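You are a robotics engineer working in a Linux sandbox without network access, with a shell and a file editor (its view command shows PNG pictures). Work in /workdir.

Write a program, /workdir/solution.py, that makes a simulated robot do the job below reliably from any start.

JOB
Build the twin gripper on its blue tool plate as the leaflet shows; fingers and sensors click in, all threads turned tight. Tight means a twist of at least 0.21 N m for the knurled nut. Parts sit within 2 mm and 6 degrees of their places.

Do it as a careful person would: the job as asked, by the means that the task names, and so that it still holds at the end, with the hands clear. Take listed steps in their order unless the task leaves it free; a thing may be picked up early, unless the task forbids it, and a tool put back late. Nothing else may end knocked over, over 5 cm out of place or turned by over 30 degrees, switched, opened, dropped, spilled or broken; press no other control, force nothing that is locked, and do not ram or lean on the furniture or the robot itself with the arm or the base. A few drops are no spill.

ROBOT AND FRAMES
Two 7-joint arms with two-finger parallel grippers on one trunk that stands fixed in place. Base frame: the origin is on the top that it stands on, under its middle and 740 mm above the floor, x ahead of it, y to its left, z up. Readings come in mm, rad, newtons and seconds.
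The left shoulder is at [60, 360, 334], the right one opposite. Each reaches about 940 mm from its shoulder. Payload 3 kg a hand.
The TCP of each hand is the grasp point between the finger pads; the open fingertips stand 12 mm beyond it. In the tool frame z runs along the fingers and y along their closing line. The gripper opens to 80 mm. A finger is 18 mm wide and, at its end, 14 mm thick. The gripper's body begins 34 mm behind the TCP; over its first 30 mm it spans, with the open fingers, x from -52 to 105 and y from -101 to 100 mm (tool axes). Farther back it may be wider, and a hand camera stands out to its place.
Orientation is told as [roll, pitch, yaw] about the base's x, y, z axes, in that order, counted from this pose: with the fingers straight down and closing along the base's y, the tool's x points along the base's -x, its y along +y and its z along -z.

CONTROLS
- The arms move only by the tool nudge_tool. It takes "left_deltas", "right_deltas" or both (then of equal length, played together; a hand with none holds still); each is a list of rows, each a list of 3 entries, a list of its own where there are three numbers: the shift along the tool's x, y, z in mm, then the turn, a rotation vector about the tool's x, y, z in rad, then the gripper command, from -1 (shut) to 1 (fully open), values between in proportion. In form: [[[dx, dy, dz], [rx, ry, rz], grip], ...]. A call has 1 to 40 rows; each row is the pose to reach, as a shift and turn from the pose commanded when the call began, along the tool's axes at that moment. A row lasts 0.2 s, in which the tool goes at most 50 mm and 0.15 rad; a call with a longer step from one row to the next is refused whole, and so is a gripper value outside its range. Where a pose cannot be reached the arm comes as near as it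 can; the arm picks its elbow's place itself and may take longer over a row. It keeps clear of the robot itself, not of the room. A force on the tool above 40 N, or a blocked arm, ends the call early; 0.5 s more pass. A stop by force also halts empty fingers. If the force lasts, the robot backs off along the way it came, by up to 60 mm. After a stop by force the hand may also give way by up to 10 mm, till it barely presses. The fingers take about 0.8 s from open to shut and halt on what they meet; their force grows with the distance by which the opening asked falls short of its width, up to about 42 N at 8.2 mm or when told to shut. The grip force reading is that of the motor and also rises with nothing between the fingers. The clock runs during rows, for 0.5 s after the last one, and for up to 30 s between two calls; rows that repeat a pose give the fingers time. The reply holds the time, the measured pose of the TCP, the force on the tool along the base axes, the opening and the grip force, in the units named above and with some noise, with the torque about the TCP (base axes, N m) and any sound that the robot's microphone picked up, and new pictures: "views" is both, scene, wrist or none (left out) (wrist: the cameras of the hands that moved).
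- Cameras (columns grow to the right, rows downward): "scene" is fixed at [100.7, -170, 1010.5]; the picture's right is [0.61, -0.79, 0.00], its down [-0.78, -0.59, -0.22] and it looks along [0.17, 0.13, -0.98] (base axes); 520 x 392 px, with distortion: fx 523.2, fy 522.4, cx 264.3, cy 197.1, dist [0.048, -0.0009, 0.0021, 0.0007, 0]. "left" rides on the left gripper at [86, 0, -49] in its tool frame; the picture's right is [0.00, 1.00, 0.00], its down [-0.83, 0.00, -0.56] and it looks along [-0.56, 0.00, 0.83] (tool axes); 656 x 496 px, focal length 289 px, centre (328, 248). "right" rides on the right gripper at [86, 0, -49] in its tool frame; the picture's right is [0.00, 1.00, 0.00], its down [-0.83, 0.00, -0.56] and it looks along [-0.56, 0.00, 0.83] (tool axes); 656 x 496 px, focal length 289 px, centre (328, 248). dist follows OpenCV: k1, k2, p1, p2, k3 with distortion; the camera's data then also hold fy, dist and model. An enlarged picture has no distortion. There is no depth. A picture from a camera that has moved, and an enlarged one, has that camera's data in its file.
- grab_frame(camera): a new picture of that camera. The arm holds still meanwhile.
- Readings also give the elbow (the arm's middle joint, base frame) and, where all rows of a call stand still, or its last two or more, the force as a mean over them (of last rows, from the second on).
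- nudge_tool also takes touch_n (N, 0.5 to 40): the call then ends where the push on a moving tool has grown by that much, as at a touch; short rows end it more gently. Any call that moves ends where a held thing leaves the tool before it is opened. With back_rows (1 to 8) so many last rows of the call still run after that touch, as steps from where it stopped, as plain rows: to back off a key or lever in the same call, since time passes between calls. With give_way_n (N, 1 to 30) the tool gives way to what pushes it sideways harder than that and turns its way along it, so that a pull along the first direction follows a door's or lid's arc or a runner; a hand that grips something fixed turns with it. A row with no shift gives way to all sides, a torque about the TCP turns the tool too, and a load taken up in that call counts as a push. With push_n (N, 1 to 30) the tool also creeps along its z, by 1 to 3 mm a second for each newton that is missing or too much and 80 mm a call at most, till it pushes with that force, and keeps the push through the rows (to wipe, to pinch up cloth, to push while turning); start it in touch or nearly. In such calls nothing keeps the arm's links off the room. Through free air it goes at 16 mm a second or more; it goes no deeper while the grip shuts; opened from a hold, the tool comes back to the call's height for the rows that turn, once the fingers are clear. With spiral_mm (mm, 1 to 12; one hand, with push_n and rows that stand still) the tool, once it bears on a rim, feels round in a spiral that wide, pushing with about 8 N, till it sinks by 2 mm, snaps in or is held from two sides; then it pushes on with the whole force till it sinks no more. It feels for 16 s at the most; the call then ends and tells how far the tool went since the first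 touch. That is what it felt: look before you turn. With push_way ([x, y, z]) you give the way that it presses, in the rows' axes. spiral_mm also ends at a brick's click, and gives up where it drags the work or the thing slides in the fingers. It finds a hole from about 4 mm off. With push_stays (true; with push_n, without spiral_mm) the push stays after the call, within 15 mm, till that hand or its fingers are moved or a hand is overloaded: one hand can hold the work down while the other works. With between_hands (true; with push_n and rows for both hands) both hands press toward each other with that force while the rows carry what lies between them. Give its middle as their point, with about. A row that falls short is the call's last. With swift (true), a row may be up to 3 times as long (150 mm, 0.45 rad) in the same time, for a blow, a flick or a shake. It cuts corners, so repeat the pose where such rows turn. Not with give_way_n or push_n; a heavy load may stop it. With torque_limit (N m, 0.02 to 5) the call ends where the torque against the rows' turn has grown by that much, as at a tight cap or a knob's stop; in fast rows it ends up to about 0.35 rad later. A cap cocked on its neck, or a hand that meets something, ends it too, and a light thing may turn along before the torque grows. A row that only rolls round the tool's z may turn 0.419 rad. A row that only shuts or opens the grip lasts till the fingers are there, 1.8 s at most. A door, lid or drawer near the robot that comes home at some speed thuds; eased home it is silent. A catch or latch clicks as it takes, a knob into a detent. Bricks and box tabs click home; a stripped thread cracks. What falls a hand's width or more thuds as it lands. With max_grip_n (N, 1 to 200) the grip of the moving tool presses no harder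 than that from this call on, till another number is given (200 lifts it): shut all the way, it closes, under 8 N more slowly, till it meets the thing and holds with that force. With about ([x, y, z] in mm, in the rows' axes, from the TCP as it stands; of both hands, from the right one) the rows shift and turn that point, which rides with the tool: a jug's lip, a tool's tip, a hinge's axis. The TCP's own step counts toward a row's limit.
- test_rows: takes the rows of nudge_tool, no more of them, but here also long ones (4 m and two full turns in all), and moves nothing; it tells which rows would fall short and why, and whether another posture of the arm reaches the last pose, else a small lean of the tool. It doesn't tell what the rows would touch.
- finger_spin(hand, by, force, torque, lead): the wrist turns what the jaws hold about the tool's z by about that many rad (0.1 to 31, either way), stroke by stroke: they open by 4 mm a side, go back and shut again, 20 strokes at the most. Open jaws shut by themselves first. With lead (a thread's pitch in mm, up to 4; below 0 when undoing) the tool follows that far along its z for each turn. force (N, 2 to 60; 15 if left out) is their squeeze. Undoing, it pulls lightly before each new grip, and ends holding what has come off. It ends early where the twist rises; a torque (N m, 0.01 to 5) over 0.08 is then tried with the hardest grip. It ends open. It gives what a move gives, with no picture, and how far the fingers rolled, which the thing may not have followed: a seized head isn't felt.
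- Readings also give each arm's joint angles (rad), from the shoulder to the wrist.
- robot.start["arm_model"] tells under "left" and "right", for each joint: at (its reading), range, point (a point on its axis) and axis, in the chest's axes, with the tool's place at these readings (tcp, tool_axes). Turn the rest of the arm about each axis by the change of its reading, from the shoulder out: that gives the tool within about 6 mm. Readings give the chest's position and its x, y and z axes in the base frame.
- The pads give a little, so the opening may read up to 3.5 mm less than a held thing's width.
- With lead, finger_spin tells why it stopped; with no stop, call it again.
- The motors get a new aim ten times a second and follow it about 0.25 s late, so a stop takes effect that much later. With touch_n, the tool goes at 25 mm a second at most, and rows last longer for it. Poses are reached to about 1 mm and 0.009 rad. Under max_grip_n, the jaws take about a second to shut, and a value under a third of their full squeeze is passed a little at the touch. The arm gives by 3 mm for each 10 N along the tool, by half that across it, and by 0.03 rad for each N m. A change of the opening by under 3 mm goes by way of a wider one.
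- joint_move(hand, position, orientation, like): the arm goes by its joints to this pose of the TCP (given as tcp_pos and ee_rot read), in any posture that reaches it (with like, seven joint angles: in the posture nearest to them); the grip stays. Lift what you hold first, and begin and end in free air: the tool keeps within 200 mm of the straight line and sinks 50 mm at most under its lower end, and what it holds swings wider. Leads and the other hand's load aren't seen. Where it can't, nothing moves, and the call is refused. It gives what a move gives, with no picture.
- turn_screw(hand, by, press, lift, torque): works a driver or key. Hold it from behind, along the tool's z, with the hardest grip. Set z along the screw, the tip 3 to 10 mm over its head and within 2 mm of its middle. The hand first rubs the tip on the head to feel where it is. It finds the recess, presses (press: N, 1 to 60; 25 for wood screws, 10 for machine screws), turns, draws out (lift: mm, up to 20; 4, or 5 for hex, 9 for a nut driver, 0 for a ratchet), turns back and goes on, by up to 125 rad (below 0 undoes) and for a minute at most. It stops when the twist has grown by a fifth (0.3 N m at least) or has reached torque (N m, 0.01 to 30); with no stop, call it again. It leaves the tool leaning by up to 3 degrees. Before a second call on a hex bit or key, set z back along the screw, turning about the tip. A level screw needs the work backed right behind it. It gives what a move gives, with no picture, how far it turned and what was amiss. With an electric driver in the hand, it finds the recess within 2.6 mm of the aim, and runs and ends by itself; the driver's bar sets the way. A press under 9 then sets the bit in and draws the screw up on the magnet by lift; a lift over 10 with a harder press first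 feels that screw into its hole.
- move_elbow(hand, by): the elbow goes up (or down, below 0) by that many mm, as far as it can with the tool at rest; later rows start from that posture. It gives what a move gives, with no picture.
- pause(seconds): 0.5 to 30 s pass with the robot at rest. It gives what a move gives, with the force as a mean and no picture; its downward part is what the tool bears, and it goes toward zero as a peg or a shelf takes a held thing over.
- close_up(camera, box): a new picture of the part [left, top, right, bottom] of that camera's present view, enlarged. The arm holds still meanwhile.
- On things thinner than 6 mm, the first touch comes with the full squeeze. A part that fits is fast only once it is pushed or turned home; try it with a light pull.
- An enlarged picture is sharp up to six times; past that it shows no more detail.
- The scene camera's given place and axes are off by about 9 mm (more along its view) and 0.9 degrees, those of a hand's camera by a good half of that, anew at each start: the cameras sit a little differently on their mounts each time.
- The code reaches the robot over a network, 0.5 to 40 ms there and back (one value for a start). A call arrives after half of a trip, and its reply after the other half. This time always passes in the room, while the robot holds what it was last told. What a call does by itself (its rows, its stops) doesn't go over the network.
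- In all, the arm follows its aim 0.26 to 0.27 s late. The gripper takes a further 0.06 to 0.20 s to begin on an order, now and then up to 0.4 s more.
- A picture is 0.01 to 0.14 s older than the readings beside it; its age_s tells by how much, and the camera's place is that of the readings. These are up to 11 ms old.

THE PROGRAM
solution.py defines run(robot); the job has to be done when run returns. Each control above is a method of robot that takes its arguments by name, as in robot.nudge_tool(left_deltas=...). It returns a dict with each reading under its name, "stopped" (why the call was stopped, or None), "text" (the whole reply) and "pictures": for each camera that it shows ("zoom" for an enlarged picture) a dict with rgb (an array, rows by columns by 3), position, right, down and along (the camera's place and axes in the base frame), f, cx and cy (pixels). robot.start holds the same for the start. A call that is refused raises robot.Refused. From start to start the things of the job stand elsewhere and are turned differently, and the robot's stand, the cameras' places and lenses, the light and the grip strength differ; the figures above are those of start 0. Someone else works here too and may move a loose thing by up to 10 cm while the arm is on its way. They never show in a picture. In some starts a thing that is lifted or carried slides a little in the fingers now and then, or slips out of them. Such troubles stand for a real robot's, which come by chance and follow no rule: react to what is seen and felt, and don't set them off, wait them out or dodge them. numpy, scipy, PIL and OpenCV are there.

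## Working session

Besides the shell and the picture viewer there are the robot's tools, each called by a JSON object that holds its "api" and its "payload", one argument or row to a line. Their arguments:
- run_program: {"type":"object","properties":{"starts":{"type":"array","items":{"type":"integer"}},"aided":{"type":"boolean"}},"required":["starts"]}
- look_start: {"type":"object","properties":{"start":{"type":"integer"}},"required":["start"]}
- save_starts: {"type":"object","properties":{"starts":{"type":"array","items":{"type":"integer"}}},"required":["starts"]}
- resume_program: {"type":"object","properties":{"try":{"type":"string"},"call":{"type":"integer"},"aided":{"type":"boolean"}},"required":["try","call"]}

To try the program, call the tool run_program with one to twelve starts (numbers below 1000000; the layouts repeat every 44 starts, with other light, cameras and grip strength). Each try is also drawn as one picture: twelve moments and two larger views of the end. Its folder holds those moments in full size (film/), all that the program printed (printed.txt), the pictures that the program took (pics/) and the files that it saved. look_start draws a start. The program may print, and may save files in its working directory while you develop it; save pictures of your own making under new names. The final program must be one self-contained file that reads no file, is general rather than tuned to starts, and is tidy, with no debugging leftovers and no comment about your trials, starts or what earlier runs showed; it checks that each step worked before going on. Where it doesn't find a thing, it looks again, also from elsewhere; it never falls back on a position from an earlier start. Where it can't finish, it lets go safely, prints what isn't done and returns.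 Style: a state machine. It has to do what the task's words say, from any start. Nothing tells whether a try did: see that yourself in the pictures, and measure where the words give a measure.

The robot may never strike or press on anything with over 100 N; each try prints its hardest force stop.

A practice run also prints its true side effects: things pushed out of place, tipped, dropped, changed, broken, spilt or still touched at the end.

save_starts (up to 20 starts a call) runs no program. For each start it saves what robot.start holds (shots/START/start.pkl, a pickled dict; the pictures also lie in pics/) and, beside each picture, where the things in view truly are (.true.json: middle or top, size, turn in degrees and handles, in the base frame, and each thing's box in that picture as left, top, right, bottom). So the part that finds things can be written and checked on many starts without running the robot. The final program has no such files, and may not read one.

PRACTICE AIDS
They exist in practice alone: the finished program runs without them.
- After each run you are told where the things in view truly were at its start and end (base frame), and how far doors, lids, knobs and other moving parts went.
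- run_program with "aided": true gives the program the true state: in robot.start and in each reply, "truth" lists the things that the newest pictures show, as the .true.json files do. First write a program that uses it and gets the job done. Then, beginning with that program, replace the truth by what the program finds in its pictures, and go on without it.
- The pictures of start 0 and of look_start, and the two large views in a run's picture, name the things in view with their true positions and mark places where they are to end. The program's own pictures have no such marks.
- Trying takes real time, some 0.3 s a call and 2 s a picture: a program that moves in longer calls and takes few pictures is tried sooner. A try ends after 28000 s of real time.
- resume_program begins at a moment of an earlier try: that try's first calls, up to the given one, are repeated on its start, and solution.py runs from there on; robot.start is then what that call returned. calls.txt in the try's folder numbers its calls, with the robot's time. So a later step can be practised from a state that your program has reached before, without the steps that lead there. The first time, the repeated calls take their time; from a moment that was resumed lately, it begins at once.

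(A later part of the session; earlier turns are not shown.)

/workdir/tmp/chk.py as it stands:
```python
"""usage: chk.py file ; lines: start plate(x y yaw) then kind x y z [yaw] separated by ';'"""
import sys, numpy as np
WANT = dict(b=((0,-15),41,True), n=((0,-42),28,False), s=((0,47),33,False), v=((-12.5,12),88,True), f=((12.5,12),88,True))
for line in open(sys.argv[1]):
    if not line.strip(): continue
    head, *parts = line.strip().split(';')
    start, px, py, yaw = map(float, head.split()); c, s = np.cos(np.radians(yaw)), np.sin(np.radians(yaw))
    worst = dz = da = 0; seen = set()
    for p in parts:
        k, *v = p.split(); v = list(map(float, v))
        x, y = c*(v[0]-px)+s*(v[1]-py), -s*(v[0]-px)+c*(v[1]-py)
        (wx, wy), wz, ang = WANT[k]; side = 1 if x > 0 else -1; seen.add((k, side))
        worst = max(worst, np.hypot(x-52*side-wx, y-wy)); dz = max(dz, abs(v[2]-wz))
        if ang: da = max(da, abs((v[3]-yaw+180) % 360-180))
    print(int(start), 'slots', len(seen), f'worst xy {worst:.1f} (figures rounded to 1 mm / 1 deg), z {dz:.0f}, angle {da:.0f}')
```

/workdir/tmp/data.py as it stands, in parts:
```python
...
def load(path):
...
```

View /workdir/runs/039_start1000/film.png

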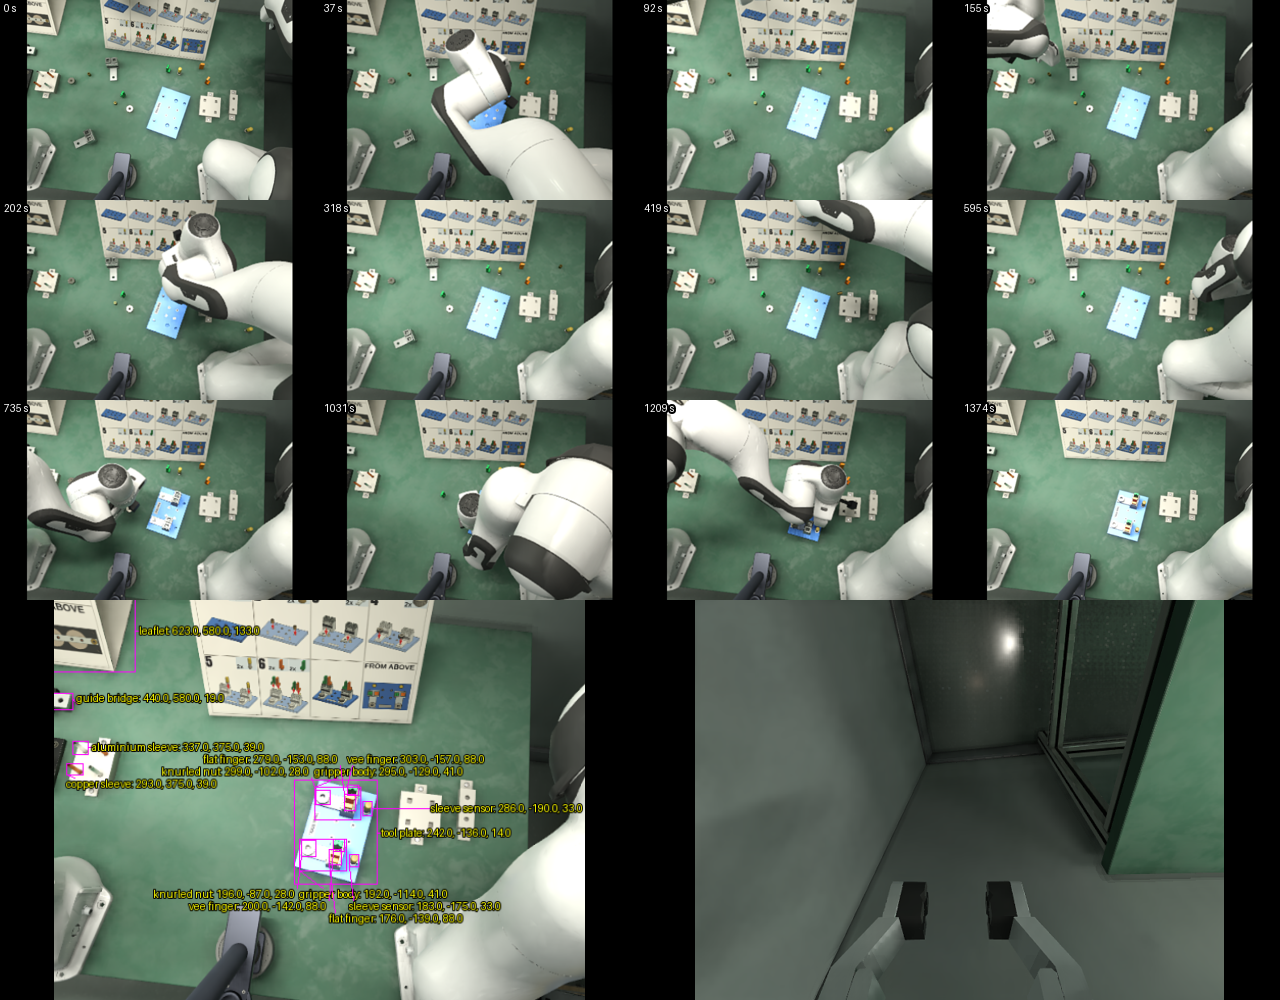

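{"api": "run_program", "payload": {
  "starts": [1008,1009,1010,1011,1012,1013,1014,1015]
}}

```text
start 1008: the program ran to its end; ended at 1093 s after 531 calls; force stops 0; side effects: none; picture: runs/040_start1008/film.png
truly, at the start (base frame, mm): tool plate middle [313.0, -234.0, 14.0], turned -74.0 degrees; gripper body middle [458.0, -194.0, 29.0], turned 136.0 degrees; gripper body middle [135.0, 14.0, 29.0], turned -112.0 degrees; knurled nut middle [435.0, -396.0, 8.0], turned 18.0 degrees; vee finger middle [246.0, -105.0, 27.0], turned -57.0 degrees; flat finger middle [351.0, -366.0, 27.0], turned -177.0 degrees; sleeve sensor middle [426.0, -629.0, 29.0], turned 170.0 degrees; knurled nut middle [94.0, -189.0, 8.0], turned 97.0 degrees; vee finger middle [205.0, -462.0, 27.0], turned 160.0 degrees; flat finger middle [227.0, -371.0, 27.0], turned -47.0 degrees; sleeve sensor middle [161.0, -126.0, 29.0], turned -48.0 degrees; leaflet middle [624.0, -260.0, 133.0], turned -90.0 degrees; copper sleeve middle [337.0, 185.0, 39.0], turned 90.0 degrees
truly, at the end (base frame, mm): tool plate middle [310.0, -237.0, 14.0], turned -76.0 degrees; gripper body middle [284.0, -190.0, 41.0], turned -76.0 degrees; gripper body middle [307.0, -291.0, 41.0], turned -76.0 degrees; knurled nut middle [282.0, -297.0, 28.0], turned 139.0 degrees; vee finger middle [307.0, -172.0, 88.0], turned -76.0 degrees; flat finger middle [337.0, -297.0, 88.0], turned -76.0 degrees; sleeve sensor middle [344.0, -175.0, 33.0], turned -13.0 degrees; knurled nut middle [257.0, -196.0, 28.0], turned -179.0 degrees; vee finger middle [331.0, -273.0, 88.0], turned -76.0 degrees; flat finger middle [313.0, -196.0, 88.0], turned -77.0 degrees; sleeve sensor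 middle [368.0, -277.0, 33.0], turned 85.0 degrees; guide bridge middle [440.0, 430.0, 19.0], turned -90.0 degrees; leaflet middle [624.0, 430.0, 133.0], turned -90.0 degrees
grip: the fingers did not get the centring bush
deliver: stopped (left hand): the held thing left the tool; the commanded pose is now the measured one
deliver: stopped (right hand): the held thing left the tool; the commanded pose is now the measured one

start 1009: the program ran to its end; ended at 1159 s after 548 calls; force stops 0; side effects: none; picture: runs/040_start1009/film.png
truly, at the start (base frame, mm): tool plate middle [198.0, -157.0, 14.0], turned 93.0 degrees; centring bush middle [321.0, -93.0, 10.0], turned -153.0 degrees; gripper body middle [205.0, 77.0, 29.0], turned 173.0 degrees; centring bush middle [285.0, -32.0, 10.0], turned 21.0 degrees; gripper body middle [426.0, 174.0, 29.0], turned 12.0 degrees; knurled nut middle [216.0, -296.0, 8.0], turned -176.0 degrees; vee finger middle [461.0, -418.0, 27.0], turned -126.0 degrees; flat finger middle [442.0, -122.0, 27.0], turned 131.0 degrees; sleeve sensor middle [311.0, -225.0, 29.0], turned -20.0 degrees; knurled nut middle [373.0, -186.0, 8.0], turned -25.0 degrees; vee finger middle [432.0, -377.0, 27.0], turned 154.0 degrees; flat finger middle [258.0, -423.0, 31.0], turned 57.0 degrees; sleeve sensor middle [379.0, -320.0, 29.0], turned -39.0 degrees; leaflet middle [619.0, -166.0, 133.0], turned -89.0 degrees; copper sleeve middle [337.0, 285.0, 39.0], turned 90.0 degrees
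truly, at the end (base frame, mm): tool plate middle [203.0, -130.0, 14.0], turned 74.0 degrees; gripper body middle [232.0, -85.0, 41.0], turned 74.0 degrees; gripper body middle [203.0, -184.0, 41.0], turned 74.0 degrees; knurled nut middle [258.0, -92.0, 28.0], turned 50.0 degrees; vee finger middle [203.0, -89.0, 88.0], turned 75.0 degrees; flat finger middle [210.0, -65.0, 88.0], turned 74.0 degrees; sleeve sensor middle [172.0, -67.0, 33.0], turned 114.0 degrees; knurled nut middle [229.0, -192.0, 28.0], turned -176.0 degrees; vee finger middle [174.0, -188.0, 88.0], turned 73.0 degrees; flat finger middle [180.0, -164.0, 88.0], turned 74.0 degrees; sleeve sensor middle [144.0, -167.0, 33.0], turned 50.0 degrees; guide bridge middle [440.0, 530.0, 19.0], turned -90.0 degrees; leaflet middle [623.0, 530.0, 133.0], turned -90.0 degrees
grip: the fingers did not get the gripper body

start 1010: the program ran to its end; ended at 995 s after 493 calls; force stops 1, the hardest at 40 N; side effects: none; picture: runs/040_start1010/film.png
truly, at the start (base frame, mm): tool plate middle [327.0, 9.0, 14.0], turned -110.0 degrees; gripper body middle [153.0, 198.0, 29.0], turned 151.0 degrees; gripper body middle [297.0, 203.0, 29.0], turned 31.0 degrees; knurled nut middle [466.0, -125.0, 8.0], turned 110.0 degrees; vee finger middle [223.0, -291.0, 8.0], turned 121.0 degrees; flat finger middle [445.0, -189.0, 27.0], turned -113.0 degrees; sleeve sensor middle [391.0, -175.0, 29.0], turned 76.0 degrees; knurled nut middle [170.0, -135.0, 8.0], turned -115.0 degrees; vee finger middle [172.0, -368.0, 27.0], turned 34.0 degrees; flat finger middle [255.0, -427.0, 27.0], turned 91.0 degrees; sleeve sensor middle [130.0, -228.0, 29.0], turned 3.0 degrees; leaflet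 middle [611.0, -76.0, 133.0], turned -92.0 degrees
truly, at the end (base frame, mm): tool plate middle [326.0, 3.0, 14.0], turned -103.0 degrees; gripper body middle [300.0, -45.0, 41.0], turned -103.0 degrees; gripper body middle [323.0, 57.0, 41.0], turned -103.0 degrees; knurled nut middle [273.0, -39.0, 28.0], turned -158.0 degrees; vee finger middle [352.0, 63.0, 88.0], turned -102.0 degrees; flat finger middle [346.0, 39.0, 88.0], turned -103.0 degrees; sleeve sensor middle [384.0, 43.0, 33.0], turned -73.0 degrees; knurled nut middle [297.0, 63.0, 28.0], turned 126.0 degrees; vee finger middle [329.0, -39.0, 88.0], turned -103.0 degrees; flat finger middle [324.0, -63.0, 88.0], turned -103.0 degrees; sleeve sensor middle [360.0, -59.0, 33.0], turned -70.0 degrees; guide bridge middle [440.0, 630.0, 19.0], turned -90.0 degrees; leaflet middle [623.0, 630.0, 133.0], turned -90.0 degrees; aluminium sleeve middle [337.0, 425.0, 39.0], turned 90.0 degrees; copper sleeve middle [293.0, 425.0, 39.0], turned 90.0 degrees; copper sleeve middle [337.0, 385.0, 39.0], turned 90.0 degrees
deliver: the centring bush is not in the fingers

start 1011: the program ran to its end; ended at 1719 s after 778 calls; force stops 0; side effects: none; picture: runs/040_start1011/film.png
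truly, at the start (base frame, mm): tool plate middle [195.0, -215.0, 14.0], turned 5.0 degrees; centring bush middle [371.0, -134.0, 10.0], turned -162.0 degrees; gripper body middle [423.0, 127.0, 29.0], turned -130.0 degrees; centring bush middle [461.0, -368.0, 10.0], turned 111.0 degrees; gripper body middle [105.0, -80.0, 29.0], turned -24.0 degrees; knurled nut middle [265.0, -369.0, 8.0], turned 17.0 degrees; vee finger middle [208.0, -510.0, 27.0], turned -12.0 degrees; flat finger middle [341.0, -345.0, 27.0], turned -22.0 degrees; sleeve sensor middle [397.0, -282.0, 29.0], turned 98.0 degrees; knurled nut middle [454.0, 42.0, 8.0], turned -34.0 degrees; vee finger middle [207.0, -362.0, 27.0], turned 75.0 degrees; flat finger middle [274.0, -612.0, 27.0], turned 16.0 degrees; sleeve sensor middle [411.0, -558.0, 29.0], turned 46.0 degrees; leaflet middle [624.0, -260.0, 133.0], turned -90.0 degrees; copper sleeve middle [337.0, 185.0, 39.0], turned 90.0 degrees; aluminium sleeve middle [293.0, 185.0, 39.0], turned 90.0 degrees
truly, at the end (base frame, mm): tool plate middle [225.0, -206.0, 14.0], turned -18.0 degrees; gripper body middle [270.0, -237.0, 41.0], turned -17.0 degrees; gripper body middle [171.0, -204.0, 41.0], turned -18.0 degrees; knurled nut middle [163.0, -230.0, 28.0], turned 14.0 degrees; vee finger middle [266.0, -207.0, 88.0], turned -18.0 degrees; flat finger middle [290.0, -214.0, 88.0], turned -18.0 degrees; sleeve sensor middle [190.0, -145.0, 33.0], turned 80.0 degrees; knurled nut middle [262.0, -262.0, 28.0], turned -110.0 degrees; vee finger middle [167.0, -175.0, 88.0], turned -18.0 degrees; flat finger middle [191.0, -182.0, 88.0], turned -18.0 degrees; sleeve sensor middle [289.0, -177.0, 33.0], turned 27.0 degrees; guide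 bridge middle [440.0, 430.0, 19.0], turned -90.0 degrees; leaflet middle [624.0, 430.0, 133.0], turned -90.0 degrees
deliver: stopped (left hand): the held thing left the tool; the commanded pose is now the measured one
deliver: the sleeve sensor is not in the fingers

start 1012: the program ran to its end; ended at 973 s after 494 calls; force stops 0; side effects: none; picture: runs/040_start1012/film.png
truly, at the start (base frame, mm): tool plate middle [330.0, -79.0, 14.0], turned -84.0 degrees; centring bush middle [449.0, -141.0, 10.0], turned -103.0 degrees; gripper body middle [140.0, 127.0, 29.0], turned 112.0 degrees; centring bush middle [481.0, 68.0, 10.0], turned -164.0 degrees; gripper body middle [379.0, 146.0, 29.0], turned 93.0 degrees; knurled nut middle [113.0, -68.0, 8.0], turned -145.0 degrees; vee finger middle [297.0, -308.0, 27.0], turned -135.0 degrees; flat finger middle [475.0, -211.0, 27.0], turned 79.0 degrees; sleeve sensor middle [199.0, -53.0, 29.0], turned 160.0 degrees; knurled nut middle [259.0, 119.0, 8.0], turned -48.0 degrees; vee finger middle [287.0, -414.0, 27.0], turned -153.0 degrees; flat finger middle [124.0, -11.0, 27.0], turned 6.0 degrees; sleeve sensor middle [196.0, -305.0, 29.0], turned 109.0 degrees; leaflet middle [612.0, -107.0, 133.0], turned -90.0 degrees
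truly, at the end (base frame, mm): tool plate middle [326.0, -83.0, 14.0], turned -84.0 degrees; gripper body middle [317.0, -136.0, 41.0], turned -84.0 degrees; gripper body middle [306.0, -32.0, 41.0], turned -84.0 degrees; knurled nut middle [290.0, -138.0, 28.0], turned 53.0 degrees; vee finger middle [331.0, -17.0, 88.0], turned -84.0 degrees; flat finger middle [334.0, -42.0, 88.0], turned -85.0 degrees; sleeve sensor middle [368.0, -26.0, 33.0], turned 106.0 degrees; knurled nut middle [279.0, -35.0, 28.0], turned -37.0 degrees; vee finger middle [342.0, -121.0, 88.0], turned -84.0 degrees; flat finger middle [345.0, -146.0, 88.0], turned -84.0 degrees; sleeve sensor middle [378.0, -130.0, 33.0], turned 84.0 degrees; guide bridge middle [440.0, 630.0, 19.0], turned -90.0 degrees; leaflet middle [623.0, 630.0, 133.0], turned -90.0 degrees; aluminium sleeve middle [337.0, 425.0, 39.0], turned 90.0 degrees; copper sleeve middle [293.0, 425.0, 39.0], turned 90.0 degrees; copper sleeve middle [337.0, 385.0, 39.0], turned 90.0 degrees
deliver: the knurled nut is not in the fingers
deliver: the knurled nut is not in the fingers
deliver: stopped (left hand): the held thing left the tool; the commanded pose is now the measured one

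start 1013: the program ran to its end; ended at 1211 s after 520 calls; force stops 0; side effects: none; picture: runs/040_start1013/film.png
truly, at the start (base frame, mm): tool plate middle [181.0, -67.0, 14.0], turned -167.0 degrees; centring bush middle [372.0, -27.0, 10.0], turned -81.0 degrees; gripper body middle [434.0, -188.0, 29.0], turned -25.0 degrees; centring bush middle [453.0, -81.0, 10.0], turned -94.0 degrees; gripper body middle [310.0, 202.0, 29.0], turned -180.0 degrees; knurled nut middle [272.0, -276.0, 8.0], turned 65.0 degrees; vee finger middle [213.0, -226.0, 27.0], turned -156.0 degrees; flat finger middle [295.0, -403.0, 27.0], turned -130.0 degrees; sleeve sensor middle [106.0, -196.0, 29.0], turned -134.0 degrees; knurled nut middle [412.0, 5.0, 8.0], turned -74.0 degrees; vee finger middle [224.0, -300.0, 8.0], turned -69.0 degrees; flat finger middle [429.0, -304.0, 27.0], turned 107.0 degrees; sleeve sensor middle [340.0, -217.0, 29.0], turned -121.0 degrees; leaflet middle [620.0, -120.0, 133.0], turned -90.0 degrees; copper sleeve middle [337.0, 285.0, 39.0], turned 90.0 degrees; aluminium sleeve middle [293.0, 285.0, 39.0], turned 90.0 degrees
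truly, at the end (base frame, mm): tool plate middle [167.0, -42.0, 14.0], turned 176.0 degrees; gripper body middle [220.0, -31.0, 41.0], turned 177.0 degrees; gripper body middle [116.0, -24.0, 41.0], turned 176.0 degrees; knurled nut middle [118.0, 3.0, 28.0], turned 127.0 degrees; vee finger middle [231.0, -59.0, 88.0], turned 176.0 degrees; flat finger middle [102.0, -50.0, 88.0], turned 176.0 degrees; sleeve sensor middle [112.0, -86.0, 33.0], turned 102.0 degrees; knurled nut middle [222.0, -4.0, 28.0], turned 178.0 degrees; vee finger middle [127.0, -52.0, 88.0], turned 176.0 degrees; flat finger middle [206.0, -57.0, 88.0], turned 176.0 degrees; sleeve sensor middle [216.0, -93.0, 33.0], turned 69.0 degrees; guide bridge middle [440.0, 530.0, 19.0], turned -90.0 degrees; leaflet middle [624.0, 530.0, 133.0], turned -90.0 degrees
deliver: the knurled nut is not in the fingers
deliver: the knurled nut is not in the fingers
grip: the fingers did not get the knurled nut

start 1014: the program ran to its end; ended at 1468 s after 749 calls; force stops 0; side effects: none; picture: runs/040_start1014/film.png
truly, at the start (base frame, mm): tool plate middle [381.0, -72.0, 14.0], turned 2.0 degrees; centring bush middle [223.0, 182.0, 10.0], turned -92.0 degrees; gripper body middle [409.0, 109.0, 29.0], turned -72.0 degrees; centring bush middle [198.0, -142.0, 10.0], turned -149.0 degrees; gripper body middle [141.0, 131.0, 29.0], turned -15.0 degrees; knurled nut middle [104.0, -19.0, 8.0], turned -110.0 degrees; vee finger middle [150.0, 21.0, 27.0], turned -41.0 degrees; flat finger middle [246.0, -414.0, 27.0], turned 3.0 degrees; sleeve sensor middle [320.0, -385.0, 29.0], turned -121.0 degrees; knurled nut middle [310.0, 144.0, 8.0], turned -108.0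 degrees; vee finger middle [243.0, -70.0, 27.0], turned 155.0 degrees; flat finger middle [350.0, -182.0, 27.0], turned -67.0 degrees; sleeve sensor middle [193.0, -57.0, 29.0], turned -59.0 degrees; leaflet middle [596.0, -32.0, 133.0], turned -89.0 degrees; copper sleeve middle [337.0, 385.0, 39.0], turned 90.0 degrees; aluminium sleeve middle [337.0, 425.0, 39.0], turned 90.0 degrees
truly, at the end (base frame, mm): tool plate middle [367.0, -53.0, 14.0], turned -1.0 degrees; gripper body middle [419.0, -70.0, 41.0], turned -1.0 degrees; gripper body middle [315.0, -67.0, 41.0], turned -1.0 degrees; knurled nut middle [418.0, -96.0, 28.0], turned -76.0 degrees; vee finger middle [303.0, -40.0, 88.0], turned -1.0 degrees; flat finger middle [432.0, -43.0, 88.0], turned -1.0 degrees; sleeve sensor middle [420.0, -7.0, 33.0], turned -93.0 degrees; knurled nut middle [314.0, -94.0, 28.0], turned 162.0 degrees; vee finger middle [407.0, -42.0, 88.0], turned -2.0 degrees; flat finger middle [328.0, -40.0, 88.0], turned -1.0 degrees; sleeve sensor middle [316.0, -5.0, 33.0], turned 1.0 degrees; leaflet middle [624.0, 630.0, 133.0], turned -90.0 degrees; aluminium sleeve middle [337.0, 425.0, 39.0], turned 90.0 degrees; copper sleeve middle [293.0, 425.0, 39.0], turned 90.0 degrees; copper sleeve middle [337.0, 385.0, 39.0], turned 90.0 degrees; aluminium sleeve middle [293.0, 385.0, 39.0], turned 90.0 degrees
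deliver: the gripper body is not in the fingers
deliver: the knurled nut is not in the fingers
deliver: stopped (right hand): the held thing left the tool; the commanded pose is now the measured one
deliver: the flat finger is not in the fingers
deliver: stopped (left hand): the held thing left the tool; the commanded pose is now the measured one
grip: the fingers did not reach the flat finger
deliver: the flat finger is not in the fingers

start 1015: the program ran to its end; ended at 985 s after 467 calls; force stops 0; side effects: none; picture: runs/040_start1015/film.png
truly, at the start (base frame, mm): tool plate middle [202.0, -199.0, 14.0], turned 100.0 degrees; centring bush middle [460.0, 44.0, 10.0], turned -72.0 degrees; gripper body middle [214.0, -17.0, 29.0], turned 150.0 degrees; centring bush middle [434.0, -24.0, 10.0], turned -1.0 degrees; gripper body middle [378.0, -91.0, 29.0], turned 133.0 degrees; vee finger middle [467.0, -431.0, 27.0], turned 174.0 degrees; flat finger middle [349.0, -384.0, 8.0], turned 3.0 degrees; sleeve sensor middle [392.0, -205.0, 29.0], turned 27.0 degrees; knurled nut middle [289.0, -35.0, 8.0], turned 67.0 degrees; vee finger middle [470.0, -510.0, 27.0], turned -95.0 degrees; flat finger middle [457.0, -224.0, 27.0], turned 88.0 degrees; sleeve sensor middle [398.0, -317.0, 29.0], turned 30.0 degrees; leaflet middle [624.0, -160.0, 133.0], turned -90.0 degrees; copper sleeve middle [337.0, 285.0, 39.0], turned 90.0 degrees
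truly, at the end (base frame, mm): tool plate middle [226.0, -195.0, 14.0], turned 122.0 degrees; gripper body middle [266.0, -231.0, 41.0], turned 122.0 degrees; gripper body middle [211.0, -143.0, 41.0], turned 122.0 degrees; knurled nut middle [233.0, -129.0, 28.0], turned 167.0 degrees; vee finger middle [250.0, -256.0, 88.0], turned 123.0 degrees; flat finger middle [182.0, -147.0, 88.0], turned 122.0 degrees; sleeve sensor middle [158.0, -176.0, 33.0], turned 29.0 degrees; knurled nut middle [289.0, -217.0, 28.0], turned -34.0 degrees; vee finger middle [195.0, -168.0, 88.0], turned 123.0 degrees; flat finger middle [237.0, -235.0, 88.0], turned 122.0 degrees; sleeve sensor middle [214.0, -264.0, 33.0], turned -12.0 degrees; guide bridge middle [440.0, 530.0, 19.0], turned -90.0 degrees; leaflet middle [623.0, 530.0, 133.0], turned -90.0 degrees
```

```bash
cd /workdir/tmp; cat > e040.txt <<'EOF'
1008 310 -237 -76;b 284 -190 41 -76;b 307 -291 41 -76;n 282 -297 28;v 307 -172 88 -76;f 337 -297 88 -76;s 344 -175 33;n 257 -196 28;v 331 -273 88 -76;f 313 -196 88 -77;s 368 -277 33
1009 203 -130 74;b 232 -85 41 74;b 203 -184 41 74;n 258 -92 28;v 203 -89 88 75;f 210 -65 88 74;s 172 -67 33;n 229 -192 28;v 174 -188 88 73;f 180 -164 88 74;s 144 -167 33
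1010 326 3 -103;b 300 -45 41 -103;b 323 57 41 -103;n 273 -39 28;v 352 63 88 -102;f 346 39 88 -103;s 384 43 33;n 297 63 28;v 329 -39 88 -103;f 324 -63 88 -103;s 360 -59 33
1011 225 -206 -18;b 270 -237 41 -17;b 171 -204 41 -18;n 163 -230 28;v 266 -207 88 -18;f 290 -214 88 -18;s 190 -145 33;n 262 -262 28;v 167 -175 88 -18;f 191 -182 88 -18;s 289 -177 33
1012 326 -83 -84;b 317 -136 41 -84;b 306 -32 41 -84;n 290 -138 28;v 331 -17 88 -84;f 334 -42 88 -85;s 368 -26 33;n 279 -35 28;v 342 -121 88 -84;f 345 -146 88 -84;s 378 -130 33
1013 167 -42 176;b 220 -31 41 177;b 116 -24 41 176;n 118 3 28;v 231 -59 88 176;f 102 -50 88 176;s 112 -86 33;n 222 -4 28;v 127 -52 88 176;f 206 -57 88 176;s 216 -93 33
1014 367 -53 -1;b 419 -70 41 -1;b 315 -67 41 -1;n 418 -96 28;v 303 -40 88 -1;f 432 -43 88 -1;s 420 -7 33;n 314 -94 28;v 407 -42 88 -2;f 328 -40 88 -1;s 316 -5 33
1015 226 -195 122;b 266 -231 41 122;b 211 -143 41 122;n 233 -129 28;v 250 -256 88 123;f 182 -147 88 122;s 158 -176 33;n 289 -217 28;v 195 -168 88 123;f 237 -235 88 122;s 214 -264 33
EOF
python chk.py e040.txt; cd ..; cp solution.py tmp/solution_039.py; ls runs/040_start1010/pics | head -5; ls runs/040_start1010/pics | wc -l; sed -n 1,400p runs/040_start1010/calls.txt | awk '{print $4}' | sort | uniq -c
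```

```text
1008 slots 10 worst xy 1.1 (figures rounded to 1 mm / 1 deg), z 0, angle 1
1009 slots 10 worst xy 0.9 (figures rounded to 1 mm / 1 deg), z 0, angle 1
1010 slots 10 worst xy 0.9 (figures rounded to 1 mm / 1 deg), z 0, angle 1
1011 slots 10 worst xy 0.7 (figures rounded to 1 mm / 1 deg), z 0, angle 1
1012 slots 10 worst xy 1.2 (figures rounded to 1 mm / 1 deg), z 0, angle 1
1013 slots 10 worst xy 0.8 (figures rounded to 1 mm / 1 deg), z 0, angle 1
1014 slots 10 worst xy 1.1 (figures rounded to 1 mm / 1 deg), z 0, angle 1
1015 slots 10 worst xy 1.1 (figures rounded to 1 mm / 1 deg), z 0, angle 1
000_left.json
000_left.png
000_right.json
000_right.png
000_scene.json
224
      9 close_up
     80 grab_frame
     86 joint_move
    215 nudge_tool
     10 pause
```

View /workdir/runs/040_start1010/film.png

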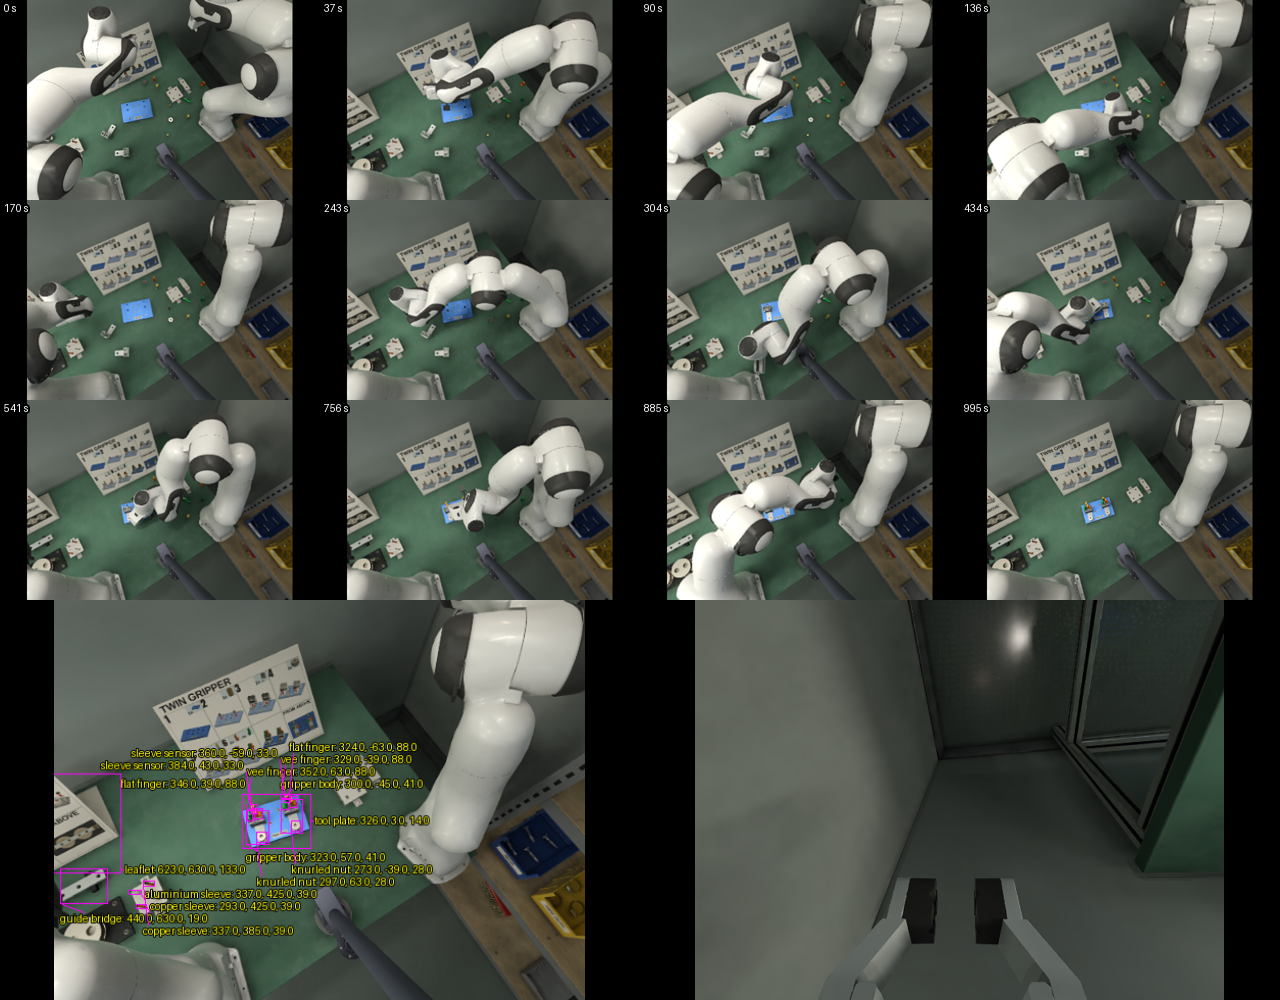

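```bash
cd /workdir; python - <<'EOF'
import pickle, glob, numpy as np
for f in sorted(glob.glob('runs/038_*/log.pkl')):
    log = pickle.load(open(f,'rb')); out=[]
    for name, kw, r, tag in log:
        if tag=='tighten' and 'torque_limit' in kw and isinstance(r, dict):
            side = 'left' if 'left_deltas' in kw else 'right'
            out.append(f"{kw['torque_limit']}:{'stop' if 'torque grew' in (r['stopped'] or '') else '-'}:{abs(r[side+'_moment'][2]):.2f}")
    heard = {l for _,_,r,_ in log if isinstance(r,dict) for l in r.get('text','').splitlines() if l.startswith('heard')}
    print(f[5:17], ' '.join(out), '| crack' if any('crack' in h for h in heard) else '')
EOF
```

```text
038_start497 0.3:-:0.21 0.3:stop:0.07 0.3:stop:0.11 0.3:stop:0.00 0.3:stop:0.05 
038_start500 0.3:stop:0.07 0.3:stop:0.06 0.3:stop:0.08 0.3:stop:0.02 
038_start510 0.3:stop:0.04 0.3:stop:0.01 0.3:-:0.01 0.3:stop:0.09 0.3:stop:0.01 
038_start520 0.3:stop:0.01 0.3:stop:0.01 0.3:stop:0.00 0.3:stop:0.04 
038_start530 0.3:stop:0.01 0.3:stop:0.08 0.3:stop:0.12 0.3:stop:0.06 
038_start541 0.3:stop:0.03 0.3:stop:0.09 0.3:-:0.17 0.3:stop:0.00 0.3:stop:0.24 
```

{"api": "run_program", "payload": {
  "starts": [1016,1017,1018,1019,1020,1021,1022,1023]
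}}

```text
start 1016: the program ran to its end; ended at 1081 s after 495 calls; force stops 0; side effects: none; picture: runs/041_start1016/film.png
truly, at the start (base frame, mm): tool plate middle [265.0, -222.0, 14.0], turned -115.0 degrees; centring bush middle [422.0, -189.0, 10.0], turned 149.0 degrees; gripper body middle [259.0, -65.0, 29.0], turned 89.0 degrees; centring bush middle [478.0, -252.0, 10.0], turned 27.0 degrees; gripper body middle [111.0, -23.0, 29.0], turned 132.0 degrees; knurled nut middle [416.0, -451.0, 8.0], turned 38.0 degrees; vee finger middle [272.0, -356.0, 27.0], turned -97.0 degrees; sleeve sensor middle [459.0, -580.0, 29.0], turned -180.0 degrees; knurled nut middle [465.0, -8.0, 8.0], turned -3.0 degrees; vee finger middle [270.0, -535.0, 34.0], turned 13.0 degrees; flat finger middle [417.0, -282.0, 27.0], turned -124.0 degrees; sleeve sensor middle [210.0, -543.0, 29.0], turned -155.0 degrees; leaflet middle [613.0, -349.0, 133.0], turned -88.0 degrees; copper sleeve middle [337.0, 185.0, 39.0], turned 90.0 degrees
truly, at the end (base frame, mm): tool plate middle [280.0, -219.0, 14.0], turned -98.0 degrees; gripper body middle [273.0, -165.0, 41.0], turned -98.0 degrees; gripper body middle [257.0, -268.0, 41.0], turned -99.0 degrees; knurled nut middle [231.0, -264.0, 28.0], turned 167.0 degrees; vee finger middle [286.0, -259.0, 88.0], turned -98.0 degrees; flat finger middle [282.0, -284.0, 88.0], turned -98.0 degrees; sleeve sensor middle [335.0, -174.0, 33.0], turned -23.0 degrees; knurled nut middle [247.0, -161.0, 28.0], turned -158.0 degrees; vee finger middle [301.0, -157.0, 88.0], turned -99.0 degrees; flat finger middle [298.0, -182.0, 88.0], turned -97.0 degrees; sleeve sensor middle [319.0, -277.0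, 33.0], turned -105.0 degrees; guide bridge middle [440.0, 430.0, 19.0], turned -90.0 degrees; leaflet middle [624.0, 430.0, 133.0], turned -90.0 degrees

start 1017: the program ran to its end; ended at 891 s after 454 calls; force stops 0; side effects: none; picture: runs/041_start1017/film.png
truly, at the start (base frame, mm): tool plate middle [425.0, -67.0, 14.0], turned 86.0 degrees; centring bush middle [371.0, 235.0, 10.0], turned -54.0 degrees; gripper body middle [304.0, 205.0, 29.0], turned 158.0 degrees; centring bush middle [273.0, 6.0, 10.0], turned -10.0 degrees; gripper body middle [151.0, 93.0, 29.0], turned 93.0 degrees; knurled nut middle [140.0, -184.0, 8.0], turned -85.0 degrees; vee finger middle [255.0, -299.0, 8.0], turned -73.0 degrees; flat finger middle [260.0, -57.0, 27.0], turned 24.0 degrees; sleeve sensor middle [247.0, -154.0, 29.0], turned -76.0 degrees; knurled nut middle [409.0, 145.0, 8.0], turned -86.0 degrees; vee finger middle [137.0, -253.0, 27.0], turned 60.0 degrees; flat finger middle [387.0, -394.0, 27.0], turned -122.0 degrees; sleeve sensor middle [267.0, -107.0, 29.0], turned -70.0 degrees; leaflet middle [614.0, -64.0, 133.0], turned -89.0 degrees; copper sleeve middle [337.0, 385.0, 39.0], turned 90.0 degrees; aluminium sleeve middle [293.0, 385.0, 39.0], turned 90.0 degrees
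truly, at the end (base frame, mm): tool plate middle [417.0, -74.0, 14.0], turned 81.0 degrees; gripper body middle [425.0, -128.0, 41.0], turned 81.0 degrees; gripper body middle [441.0, -26.0, 41.0], turned 81.0 degrees; knurled nut middle [467.0, -30.0, 28.0], turned -19.0 degrees; vee finger middle [396.0, -136.0, 88.0], turned 82.0 degrees; flat finger middle [400.0, -112.0, 88.0], turned 82.0 degrees; sleeve sensor middle [363.0, -119.0, 33.0], turned 36.0 degrees; knurled nut middle [451.0, -132.0, 28.0], turned -91.0 degrees; vee finger middle [412.0, -34.0, 88.0], turned 81.0 degrees; flat finger middle [416.0, -9.0, 88.0], turned 81.0 degrees; sleeve sensor middle [379.0, -16.0, 33.0], turned -18.0 degrees; guide bridge middle [440.0, 630.0, 19.0], turned -90.0 degrees; leaflet middle [623.0, 630.0, 133.0], turned -90.0 degrees; aluminium sleeve middle [337.0, 425.0, 39.0], turned 90.0 degrees; copper sleeve middle [293.0, 425.0, 39.0], turned 90.0 degrees; copper sleeve middle [337.0, 385.0, 39.0], turned 90.0 degrees

start 1018: the program ran to its end; ended at 846 s after 436 calls; force stops 0; side effects: none; picture: runs/041_start1018/film.png
truly, at the start (base frame, mm): tool plate middle [309.0, -110.0, 14.0], turned -90.0 degrees; centring bush middle [216.0, -118.0, 10.0], turned 41.0 degrees; gripper body middle [447.0, -59.0, 29.0], turned 140.0 degrees; centring bush middle [159.0, -72.0, 10.0], turned 110.0 degrees; gripper body middle [157.0, 186.0, 29.0], turned 146.0 degrees; knurled nut middle [333.0, 114.0, 8.0], turned -9.0 degrees; vee finger middle [388.0, -332.0, 27.0], turned -6.0 degrees; flat finger middle [379.0, -477.0, 27.0], turned 172.0 degrees; sleeve sensor middle [319.0, -450.0, 29.0], turned 172.0 degrees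; knurled nut middle [365.0, 50.0, 8.0], turned 75.0 degrees; vee finger middle [371.0, -276.0, 27.0], turned 140.0 degrees; flat finger middle [102.0, -69.0, 27.0], turned -140.0 degrees; sleeve sensor middle [402.0, -230.0, 29.0], turned -133.0 degrees; leaflet middle [611.0, -130.0, 133.0], turned -90.0 degrees; copper sleeve middle [337.0, 335.0, 39.0], turned 90.0 degrees; aluminium sleeve middle [293.0, 335.0, 39.0], turned 90.0 degrees
truly, at the end (base frame, mm): tool plate middle [301.0, -108.0, 14.0], turned -89.0 degrees; gripper body middle [285.0, -57.0, 41.0], turned -89.0 degrees; gripper body middle [287.0, -161.0, 41.0], turned -89.0 degrees; knurled nut middle [258.0, -57.0, 28.0], turned -139.0 degrees; vee finger middle [314.0, -148.0, 88.0], turned -89.0 degrees; flat finger middle [312.0, -69.0, 88.0], turned -89.0 degrees; sleeve sensor middle [349.0, -159.0, 33.0], turned -127.0 degrees; knurled nut middle [260.0, -161.0, 28.0], turned -121.0 degrees; vee finger middle [312.0, -44.0, 88.0], turned -88.0 degrees; flat finger middle [314.0, -173.0, 88.0], turned -88.0 degrees; sleeve sensor middle [347.0, -55.0, 33.0], turned -147.0 degrees; guide bridge middle [440.0, 580.0, 19.0], turned -90.0 degrees; leaflet middle [623.0, 580.0, 133.0], turned -90.0 degrees; aluminium sleeve middle [337.0, 375.0, 39.0], turned 90.0 degrees; copper sleeve middle [293.0, 375.0, 39.0], turned 90.0 degrees
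grip: the fingers did not reach the gripper body
grip: the fingers did not get the knurled nut

start 1019: the program ran to its end; ended at 1015 s after 458 calls; force stops 0; side effects: none; picture: runs/041_start1019/film.png
truly, at the start (base frame, mm): tool plate middle [190.0, 154.0, 14.0], turned -18.0 degrees; centring bush middle [364.0, -15.0, 10.0], turned 164.0 degrees; gripper body middle [437.0, 247.0, 29.0], turned 110.0 degrees; centring bush middle [198.0, -170.0, 10.0], turned -179.0 degrees; gripper body middle [204.0, 324.0, 29.0], turned -49.0 degrees; knurled nut middle [208.0, -76.0, 8.0], turned 86.0 degrees; vee finger middle [200.0, -253.0, 8.0], turned -93.0 degrees; flat finger middle [322.0, 73.0, 27.0], turned 52.0 degrees; sleeve sensor middle [273.0, -56.0, 29.0], turned 173.0 degrees; knurled nut middle [420.0, -192.0, 8.0], turned -83.0 degrees; vee finger middle [372.0, -292.0, 27.0], turned -58.0 degrees; flat finger middle [314.0, -392.0, 27.0], turned -36.0 degrees; sleeve sensor middle [402.0, -240.0, 29.0], turned 18.0 degrees; leaflet middle [624.0, -60.0, 133.0], turned -90.0 degrees; copper sleeve middle [337.0, 385.0, 39.0], turned 90.0 degrees
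truly, at the end (base frame, mm): tool plate middle [226.0, 132.0, 14.0], turned -18.0 degrees; gripper body middle [271.0, 102.0, 41.0], turned -18.0 degrees; gripper body middle [172.0, 133.0, 41.0], turned -18.0 degrees; knurled nut middle [164.0, 108.0, 28.0], turned -49.0 degrees; vee finger middle [168.0, 163.0, 88.0], turned -18.0 degrees; flat finger middle [292.0, 124.0, 88.0], turned -18.0 degrees; sleeve sensor middle [191.0, 192.0, 33.0], turned -39.0 degrees; knurled nut middle [263.0, 76.0, 28.0], turned -144.0 degrees; vee finger middle [268.0, 132.0, 88.0], turned -19.0 degrees; flat finger middle [192.0, 155.0, 88.0], turned -18.0 degrees; sleeve sensor middle [290.0, 161.0, 33.0], turned -150.0 degrees; guide bridge middle [440.0, 630.0, 19.0], turned -90.0 degrees; leaflet middle [623.0, 630.0, 133.0], turned -90.0 degrees; aluminium sleeve middle [337.0, 425.0, 39.0], turned 90.0 degrees; copper sleeve middle [293.0, 425.0, 39.0], turned 90.0 degrees; copper sleeve middle [337.0, 385.0, 39.0], turned 90.0 degrees

start 1020: the program ran to its end; ended at 837 s after 423 calls; force stops 0; side effects: none; picture: runs/041_start1020/film.png
truly, at the start (base frame, mm): tool plate middle [336.0, -67.0, 14.0], turned -92.0 degrees; centring bush middle [132.0, 36.0, 10.0], turned -13.0 degrees; gripper body middle [412.0, 203.0, 29.0], turned -105.0 degrees; centring bush middle [284.0, 209.0, 10.0], turned 57.0 degrees; gripper body middle [307.0, 112.0, 29.0], turned -143.0 degrees; knurled nut middle [305.0, 341.0, 8.0], turned 171.0 degrees; vee finger middle [438.0, -341.0, 27.0], turned -36.0 degrees; flat finger middle [395.0, -218.0, 27.0], turned 32.0 degrees; sleeve sensor middle [177.0, 14.0, 29.0], turned 175.0 degrees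; knurled nut middle [440.0, -183.0, 8.0], turned -113.0 degrees; vee finger middle [447.0, -234.0, 27.0], turned 86.0 degrees; flat finger middle [430.0, -281.0, 27.0], turned 91.0 degrees; sleeve sensor middle [229.0, -392.0, 29.0], turned -87.0 degrees; leaflet middle [599.0, -90.0, 133.0], turned -84.0 degrees
truly, at the end (base frame, mm): tool plate middle [335.0, -69.0, 14.0], turned -97.0 degrees; gripper body middle [314.0, -120.0, 41.0], turned -96.0 degrees; gripper body middle [326.0, -16.0, 41.0], turned -97.0 degrees; knurled nut middle [287.0, -116.0, 28.0], turned -106.0 degrees; vee finger middle [354.0, -7.0, 88.0], turned -97.0 degrees; flat finger middle [340.0, -135.0, 88.0], turned -96.0 degrees; sleeve sensor middle [387.0, -23.0, 33.0], turned 109.0 degrees; knurled nut middle [299.0, -13.0, 28.0], turned -148.0 degrees; vee finger middle [343.0, -110.0, 88.0], turned -97.0 degrees; flat finger middle [351.0, -32.0, 88.0], turned -97.0 degrees; sleeve sensor middle [376.0, -126.0, 33.0], turned -124.0 degrees; guide bridge middle [440.0, 630.0, 19.0], turned -90.0 degrees; leaflet middle [623.0, 630.0, 133.0], turned -90.0 degrees; aluminium sleeve middle [337.0, 425.0, 39.0], turned 90.0 degrees; copper sleeve middle [293.0, 425.0, 39.0], turned 90.0 degrees; copper sleeve middle [337.0, 385.0, 39.0], turned 90.0 degrees

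start 1021: the program ran to its end; ended at 908 s after 483 calls; force stops 0; side effects: none; picture: runs/041_start1021/film.png
truly, at the start (base frame, mm): tool plate middle [426.0, 97.0, 14.0], turned 88.0 degrees; centring bush middle [331.0, 201.0, 10.0], turned -178.0 degrees; gripper body middle [308.0, -104.0, 29.0], turned 12.0 degrees; gripper body middle [187.0, 151.0, 29.0], turned -67.0 degrees; knurled nut middle [394.0, -179.0, 8.0], turned 174.0 degrees; vee finger middle [455.0, -114.0, 27.0], turned -117.0 degrees; flat finger middle [221.0, -151.0, 27.0], turned -129.0 degrees; sleeve sensor middle [414.0, -87.0, 29.0], turned 64.0 degrees; knurled nut middle [179.0, -45.0, 8.0], turned -75.0 degrees; vee finger middle [294.0, -382.0, 8.0], turned 173.0 degrees; flat finger middle [515.0, -287.0, 27.0], turned -157.0 degrees; sleeve sensor middle [462.0, -76.0, 29.0], turned 15.0 degrees; leaflet middle [612.0, -47.0, 133.0], turned -92.0 degrees; copper sleeve middle [337.0, 385.0, 39.0], turned 90.0 degrees; aluminium sleeve middle [337.0, 425.0, 39.0], turned 90.0 degrees; aluminium sleeve middle [293.0, 385.0, 39.0], turned 90.0 degrees
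truly, at the end (base frame, mm): tool plate middle [420.0, 95.0, 14.0], turned 87.0 degrees; gripper body middle [438.0, 146.0, 41.0], turned 87.0 degrees; gripper body middle [433.0, 43.0, 41.0], turned 87.0 degrees; knurled nut middle [460.0, 41.0, 28.0], turned 69.0 degrees; vee finger middle [405.0, 32.0, 88.0], turned 87.0 degrees; flat finger middle [412.0, 160.0, 88.0], turned 87.0 degrees; sleeve sensor middle [371.0, 46.0, 33.0], turned -89.0 degrees; knurled nut middle [465.0, 145.0, 28.0], turned 0.0 degrees; vee finger middle [411.0, 135.0, 88.0], turned 88.0 degrees; flat finger middle [406.0, 57.0, 88.0], turned 87.0 degrees; sleeve sensor middle [376.0, 150.0, 33.0], turned -18.0 degrees; guide bridge middle [440.0, 630.0, 19.0], turned -90.0 degrees; leaflet middle [624.0, 630.0, 133.0], turned -90.0 degrees; aluminium sleeve middle [337.0, 425.0, 39.0], turned 90.0 degrees; copper sleeve middle [293.0, 425.0, 39.0], turned 90.0 degrees; copper sleeve middle [337.0, 385.0, 39.0], turned 90.0 degrees

start 1022: the program ran to its end; ended at 840 s after 419 calls; force stops 0; side effects: none; picture: runs/041_start1022/film.png
truly, at the start (base frame, mm): tool plate middle [206.0, -38.0, 14.0], turned 23.0 degrees; centring bush middle [309.0, 207.0, 10.0], turned -71.0 degrees; gripper body middle [435.0, 215.0, 29.0], turned -48.0 degrees; centring bush middle [433.0, -70.0, 10.0], turned 132.0 degrees; gripper body middle [195.0, 171.0, 29.0], turned -84.0 degrees; knurled nut middle [400.0, 73.0, 8.0], turned -170.0 degrees; vee finger middle [406.0, -308.0, 27.0], turned 67.0 degrees; flat finger middle [151.0, -165.0, 27.0], turned -99.0 degrees; sleeve sensor middle [388.0, -110.0, 29.0], turned 149.0 degrees; knurled nut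 middle [306.0, 125.0, 8.0], turned 163.0 degrees; vee finger middle [347.0, -169.0, 27.0], turned -141.0 degrees; flat finger middle [421.0, 140.0, 27.0], turned 122.0 degrees; sleeve sensor middle [73.0, -130.0, 29.0], turned 28.0 degrees; leaflet middle [624.0, -60.0, 133.0], turned -90.0 degrees
truly, at the end (base frame, mm): tool plate middle [233.0, -22.0, 14.0], turned 21.0 degrees; gripper body middle [287.0, -18.0, 41.0], turned 21.0 degrees; gripper body middle [190.0, -55.0, 41.0], turned 21.0 degrees; knurled nut middle [297.0, -43.0, 28.0], turned 138.0 degrees; vee finger middle [266.0, 3.0, 88.0], turned 22.0 degrees; flat finger middle [289.0, 12.0, 88.0], turned 21.0 degrees; sleeve sensor middle [265.0, 40.0, 33.0], turned -176.0 degrees; knurled nut middle [200.0, -80.0, 28.0], turned 157.0 degrees; vee finger middle [169.0, -35.0, 88.0], turned 21.0 degrees; flat finger middle [192.0, -26.0, 88.0], turned 20.0 degrees; sleeve sensor middle [168.0, 3.0, 33.0], turned 154.0 degrees; guide bridge middle [440.0, 630.0, 19.0], turned -90.0 degrees; leaflet middle [623.0, 630.0, 133.0], turned -90.0 degrees; aluminium sleeve middle [337.0, 425.0, 39.0], turned 90.0 degrees; copper sleeve middle [293.0, 425.0, 39.0], turned 90.0 degrees; copper sleeve middle [337.0, 385.0, 39.0], turned 90.0 degrees

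start 1023: the program ran to its end; ended at 915 s after 474 calls; force stops 0; side effects: none; picture: runs/041_start1023/film.png
truly, at the start (base frame, mm): tool plate middle [350.0, -43.0, 14.0], turned -91.0 degrees; centring bush middle [304.0, 271.0, 10.0], turned -17.0 degrees; gripper body middle [340.0, 177.0, 29.0], turned 13.0 degrees; centring bush middle [251.0, -180.0, 10.0], turned 102.0 degrees; gripper body middle [474.0, 260.0, 29.0], turned 124.0 degrees; knurled nut middle [164.0, 282.0, 8.0], turned 172.0 degrees; vee finger middle [387.0, -205.0, 27.0], turned 131.0 degrees; flat finger middle [518.0, -341.0, 27.0], turned -24.0 degrees; sleeve sensor middle [143.0, -102.0, 29.0], turned -134.0 degrees; knurled nut middle [252.0, 178.0, 8.0], turned 139.0 degrees; vee finger middle [209.0, -6.0, 27.0], turned 117.0 degrees; flat finger middle [447.0, -160.0, 27.0], turned -87.0 degrees; sleeve sensor middle [159.0, -181.0, 29.0], turned 128.0 degrees; leaflet middle [603.0, -74.0, 133.0], turned -88.0 degrees; copper sleeve middle [337.0, 385.0, 39.0], turned 90.0 degrees
truly, at the end (base frame, mm): tool plate middle [347.0, -42.0, 14.0], turned -95.0 degrees; gripper body middle [328.0, -93.0, 41.0], turned -95.0 degrees; gripper body middle [337.0, 12.0, 41.0], turned -95.0 degrees; knurled nut middle [301.0, -90.0, 28.0], turned -79.0 degrees; vee finger middle [356.0, -83.0, 88.0], turned -96.0 degrees; flat finger middle [363.0, -3.0, 88.0], turned -95.0 degrees; sleeve sensor middle [389.0, -98.0, 33.0], turned -19.0 degrees; knurled nut middle [311.0, 14.0, 28.0], turned 136.0 degrees; vee finger middle [365.0, 22.0, 88.0], turned -94.0 degrees; flat finger middle [353.0, -108.0, 88.0], turned -96.0 degrees; sleeve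 sensor middle [399.0, 6.0, 33.0], turned 77.0 degrees; guide bridge middle [440.0, 630.0, 19.0], turned -90.0 degrees; leaflet middle [623.0, 630.0, 133.0], turned -90.0 degrees; aluminium sleeve middle [337.0, 425.0, 39.0], turned 90.0 degrees; copper sleeve middle [293.0, 425.0, 39.0], turned 90.0 degrees; copper sleeve middle [337.0, 385.0, 39.0], turned 90.0 degrees
grip: the fingers did not reach the knurled nut
```

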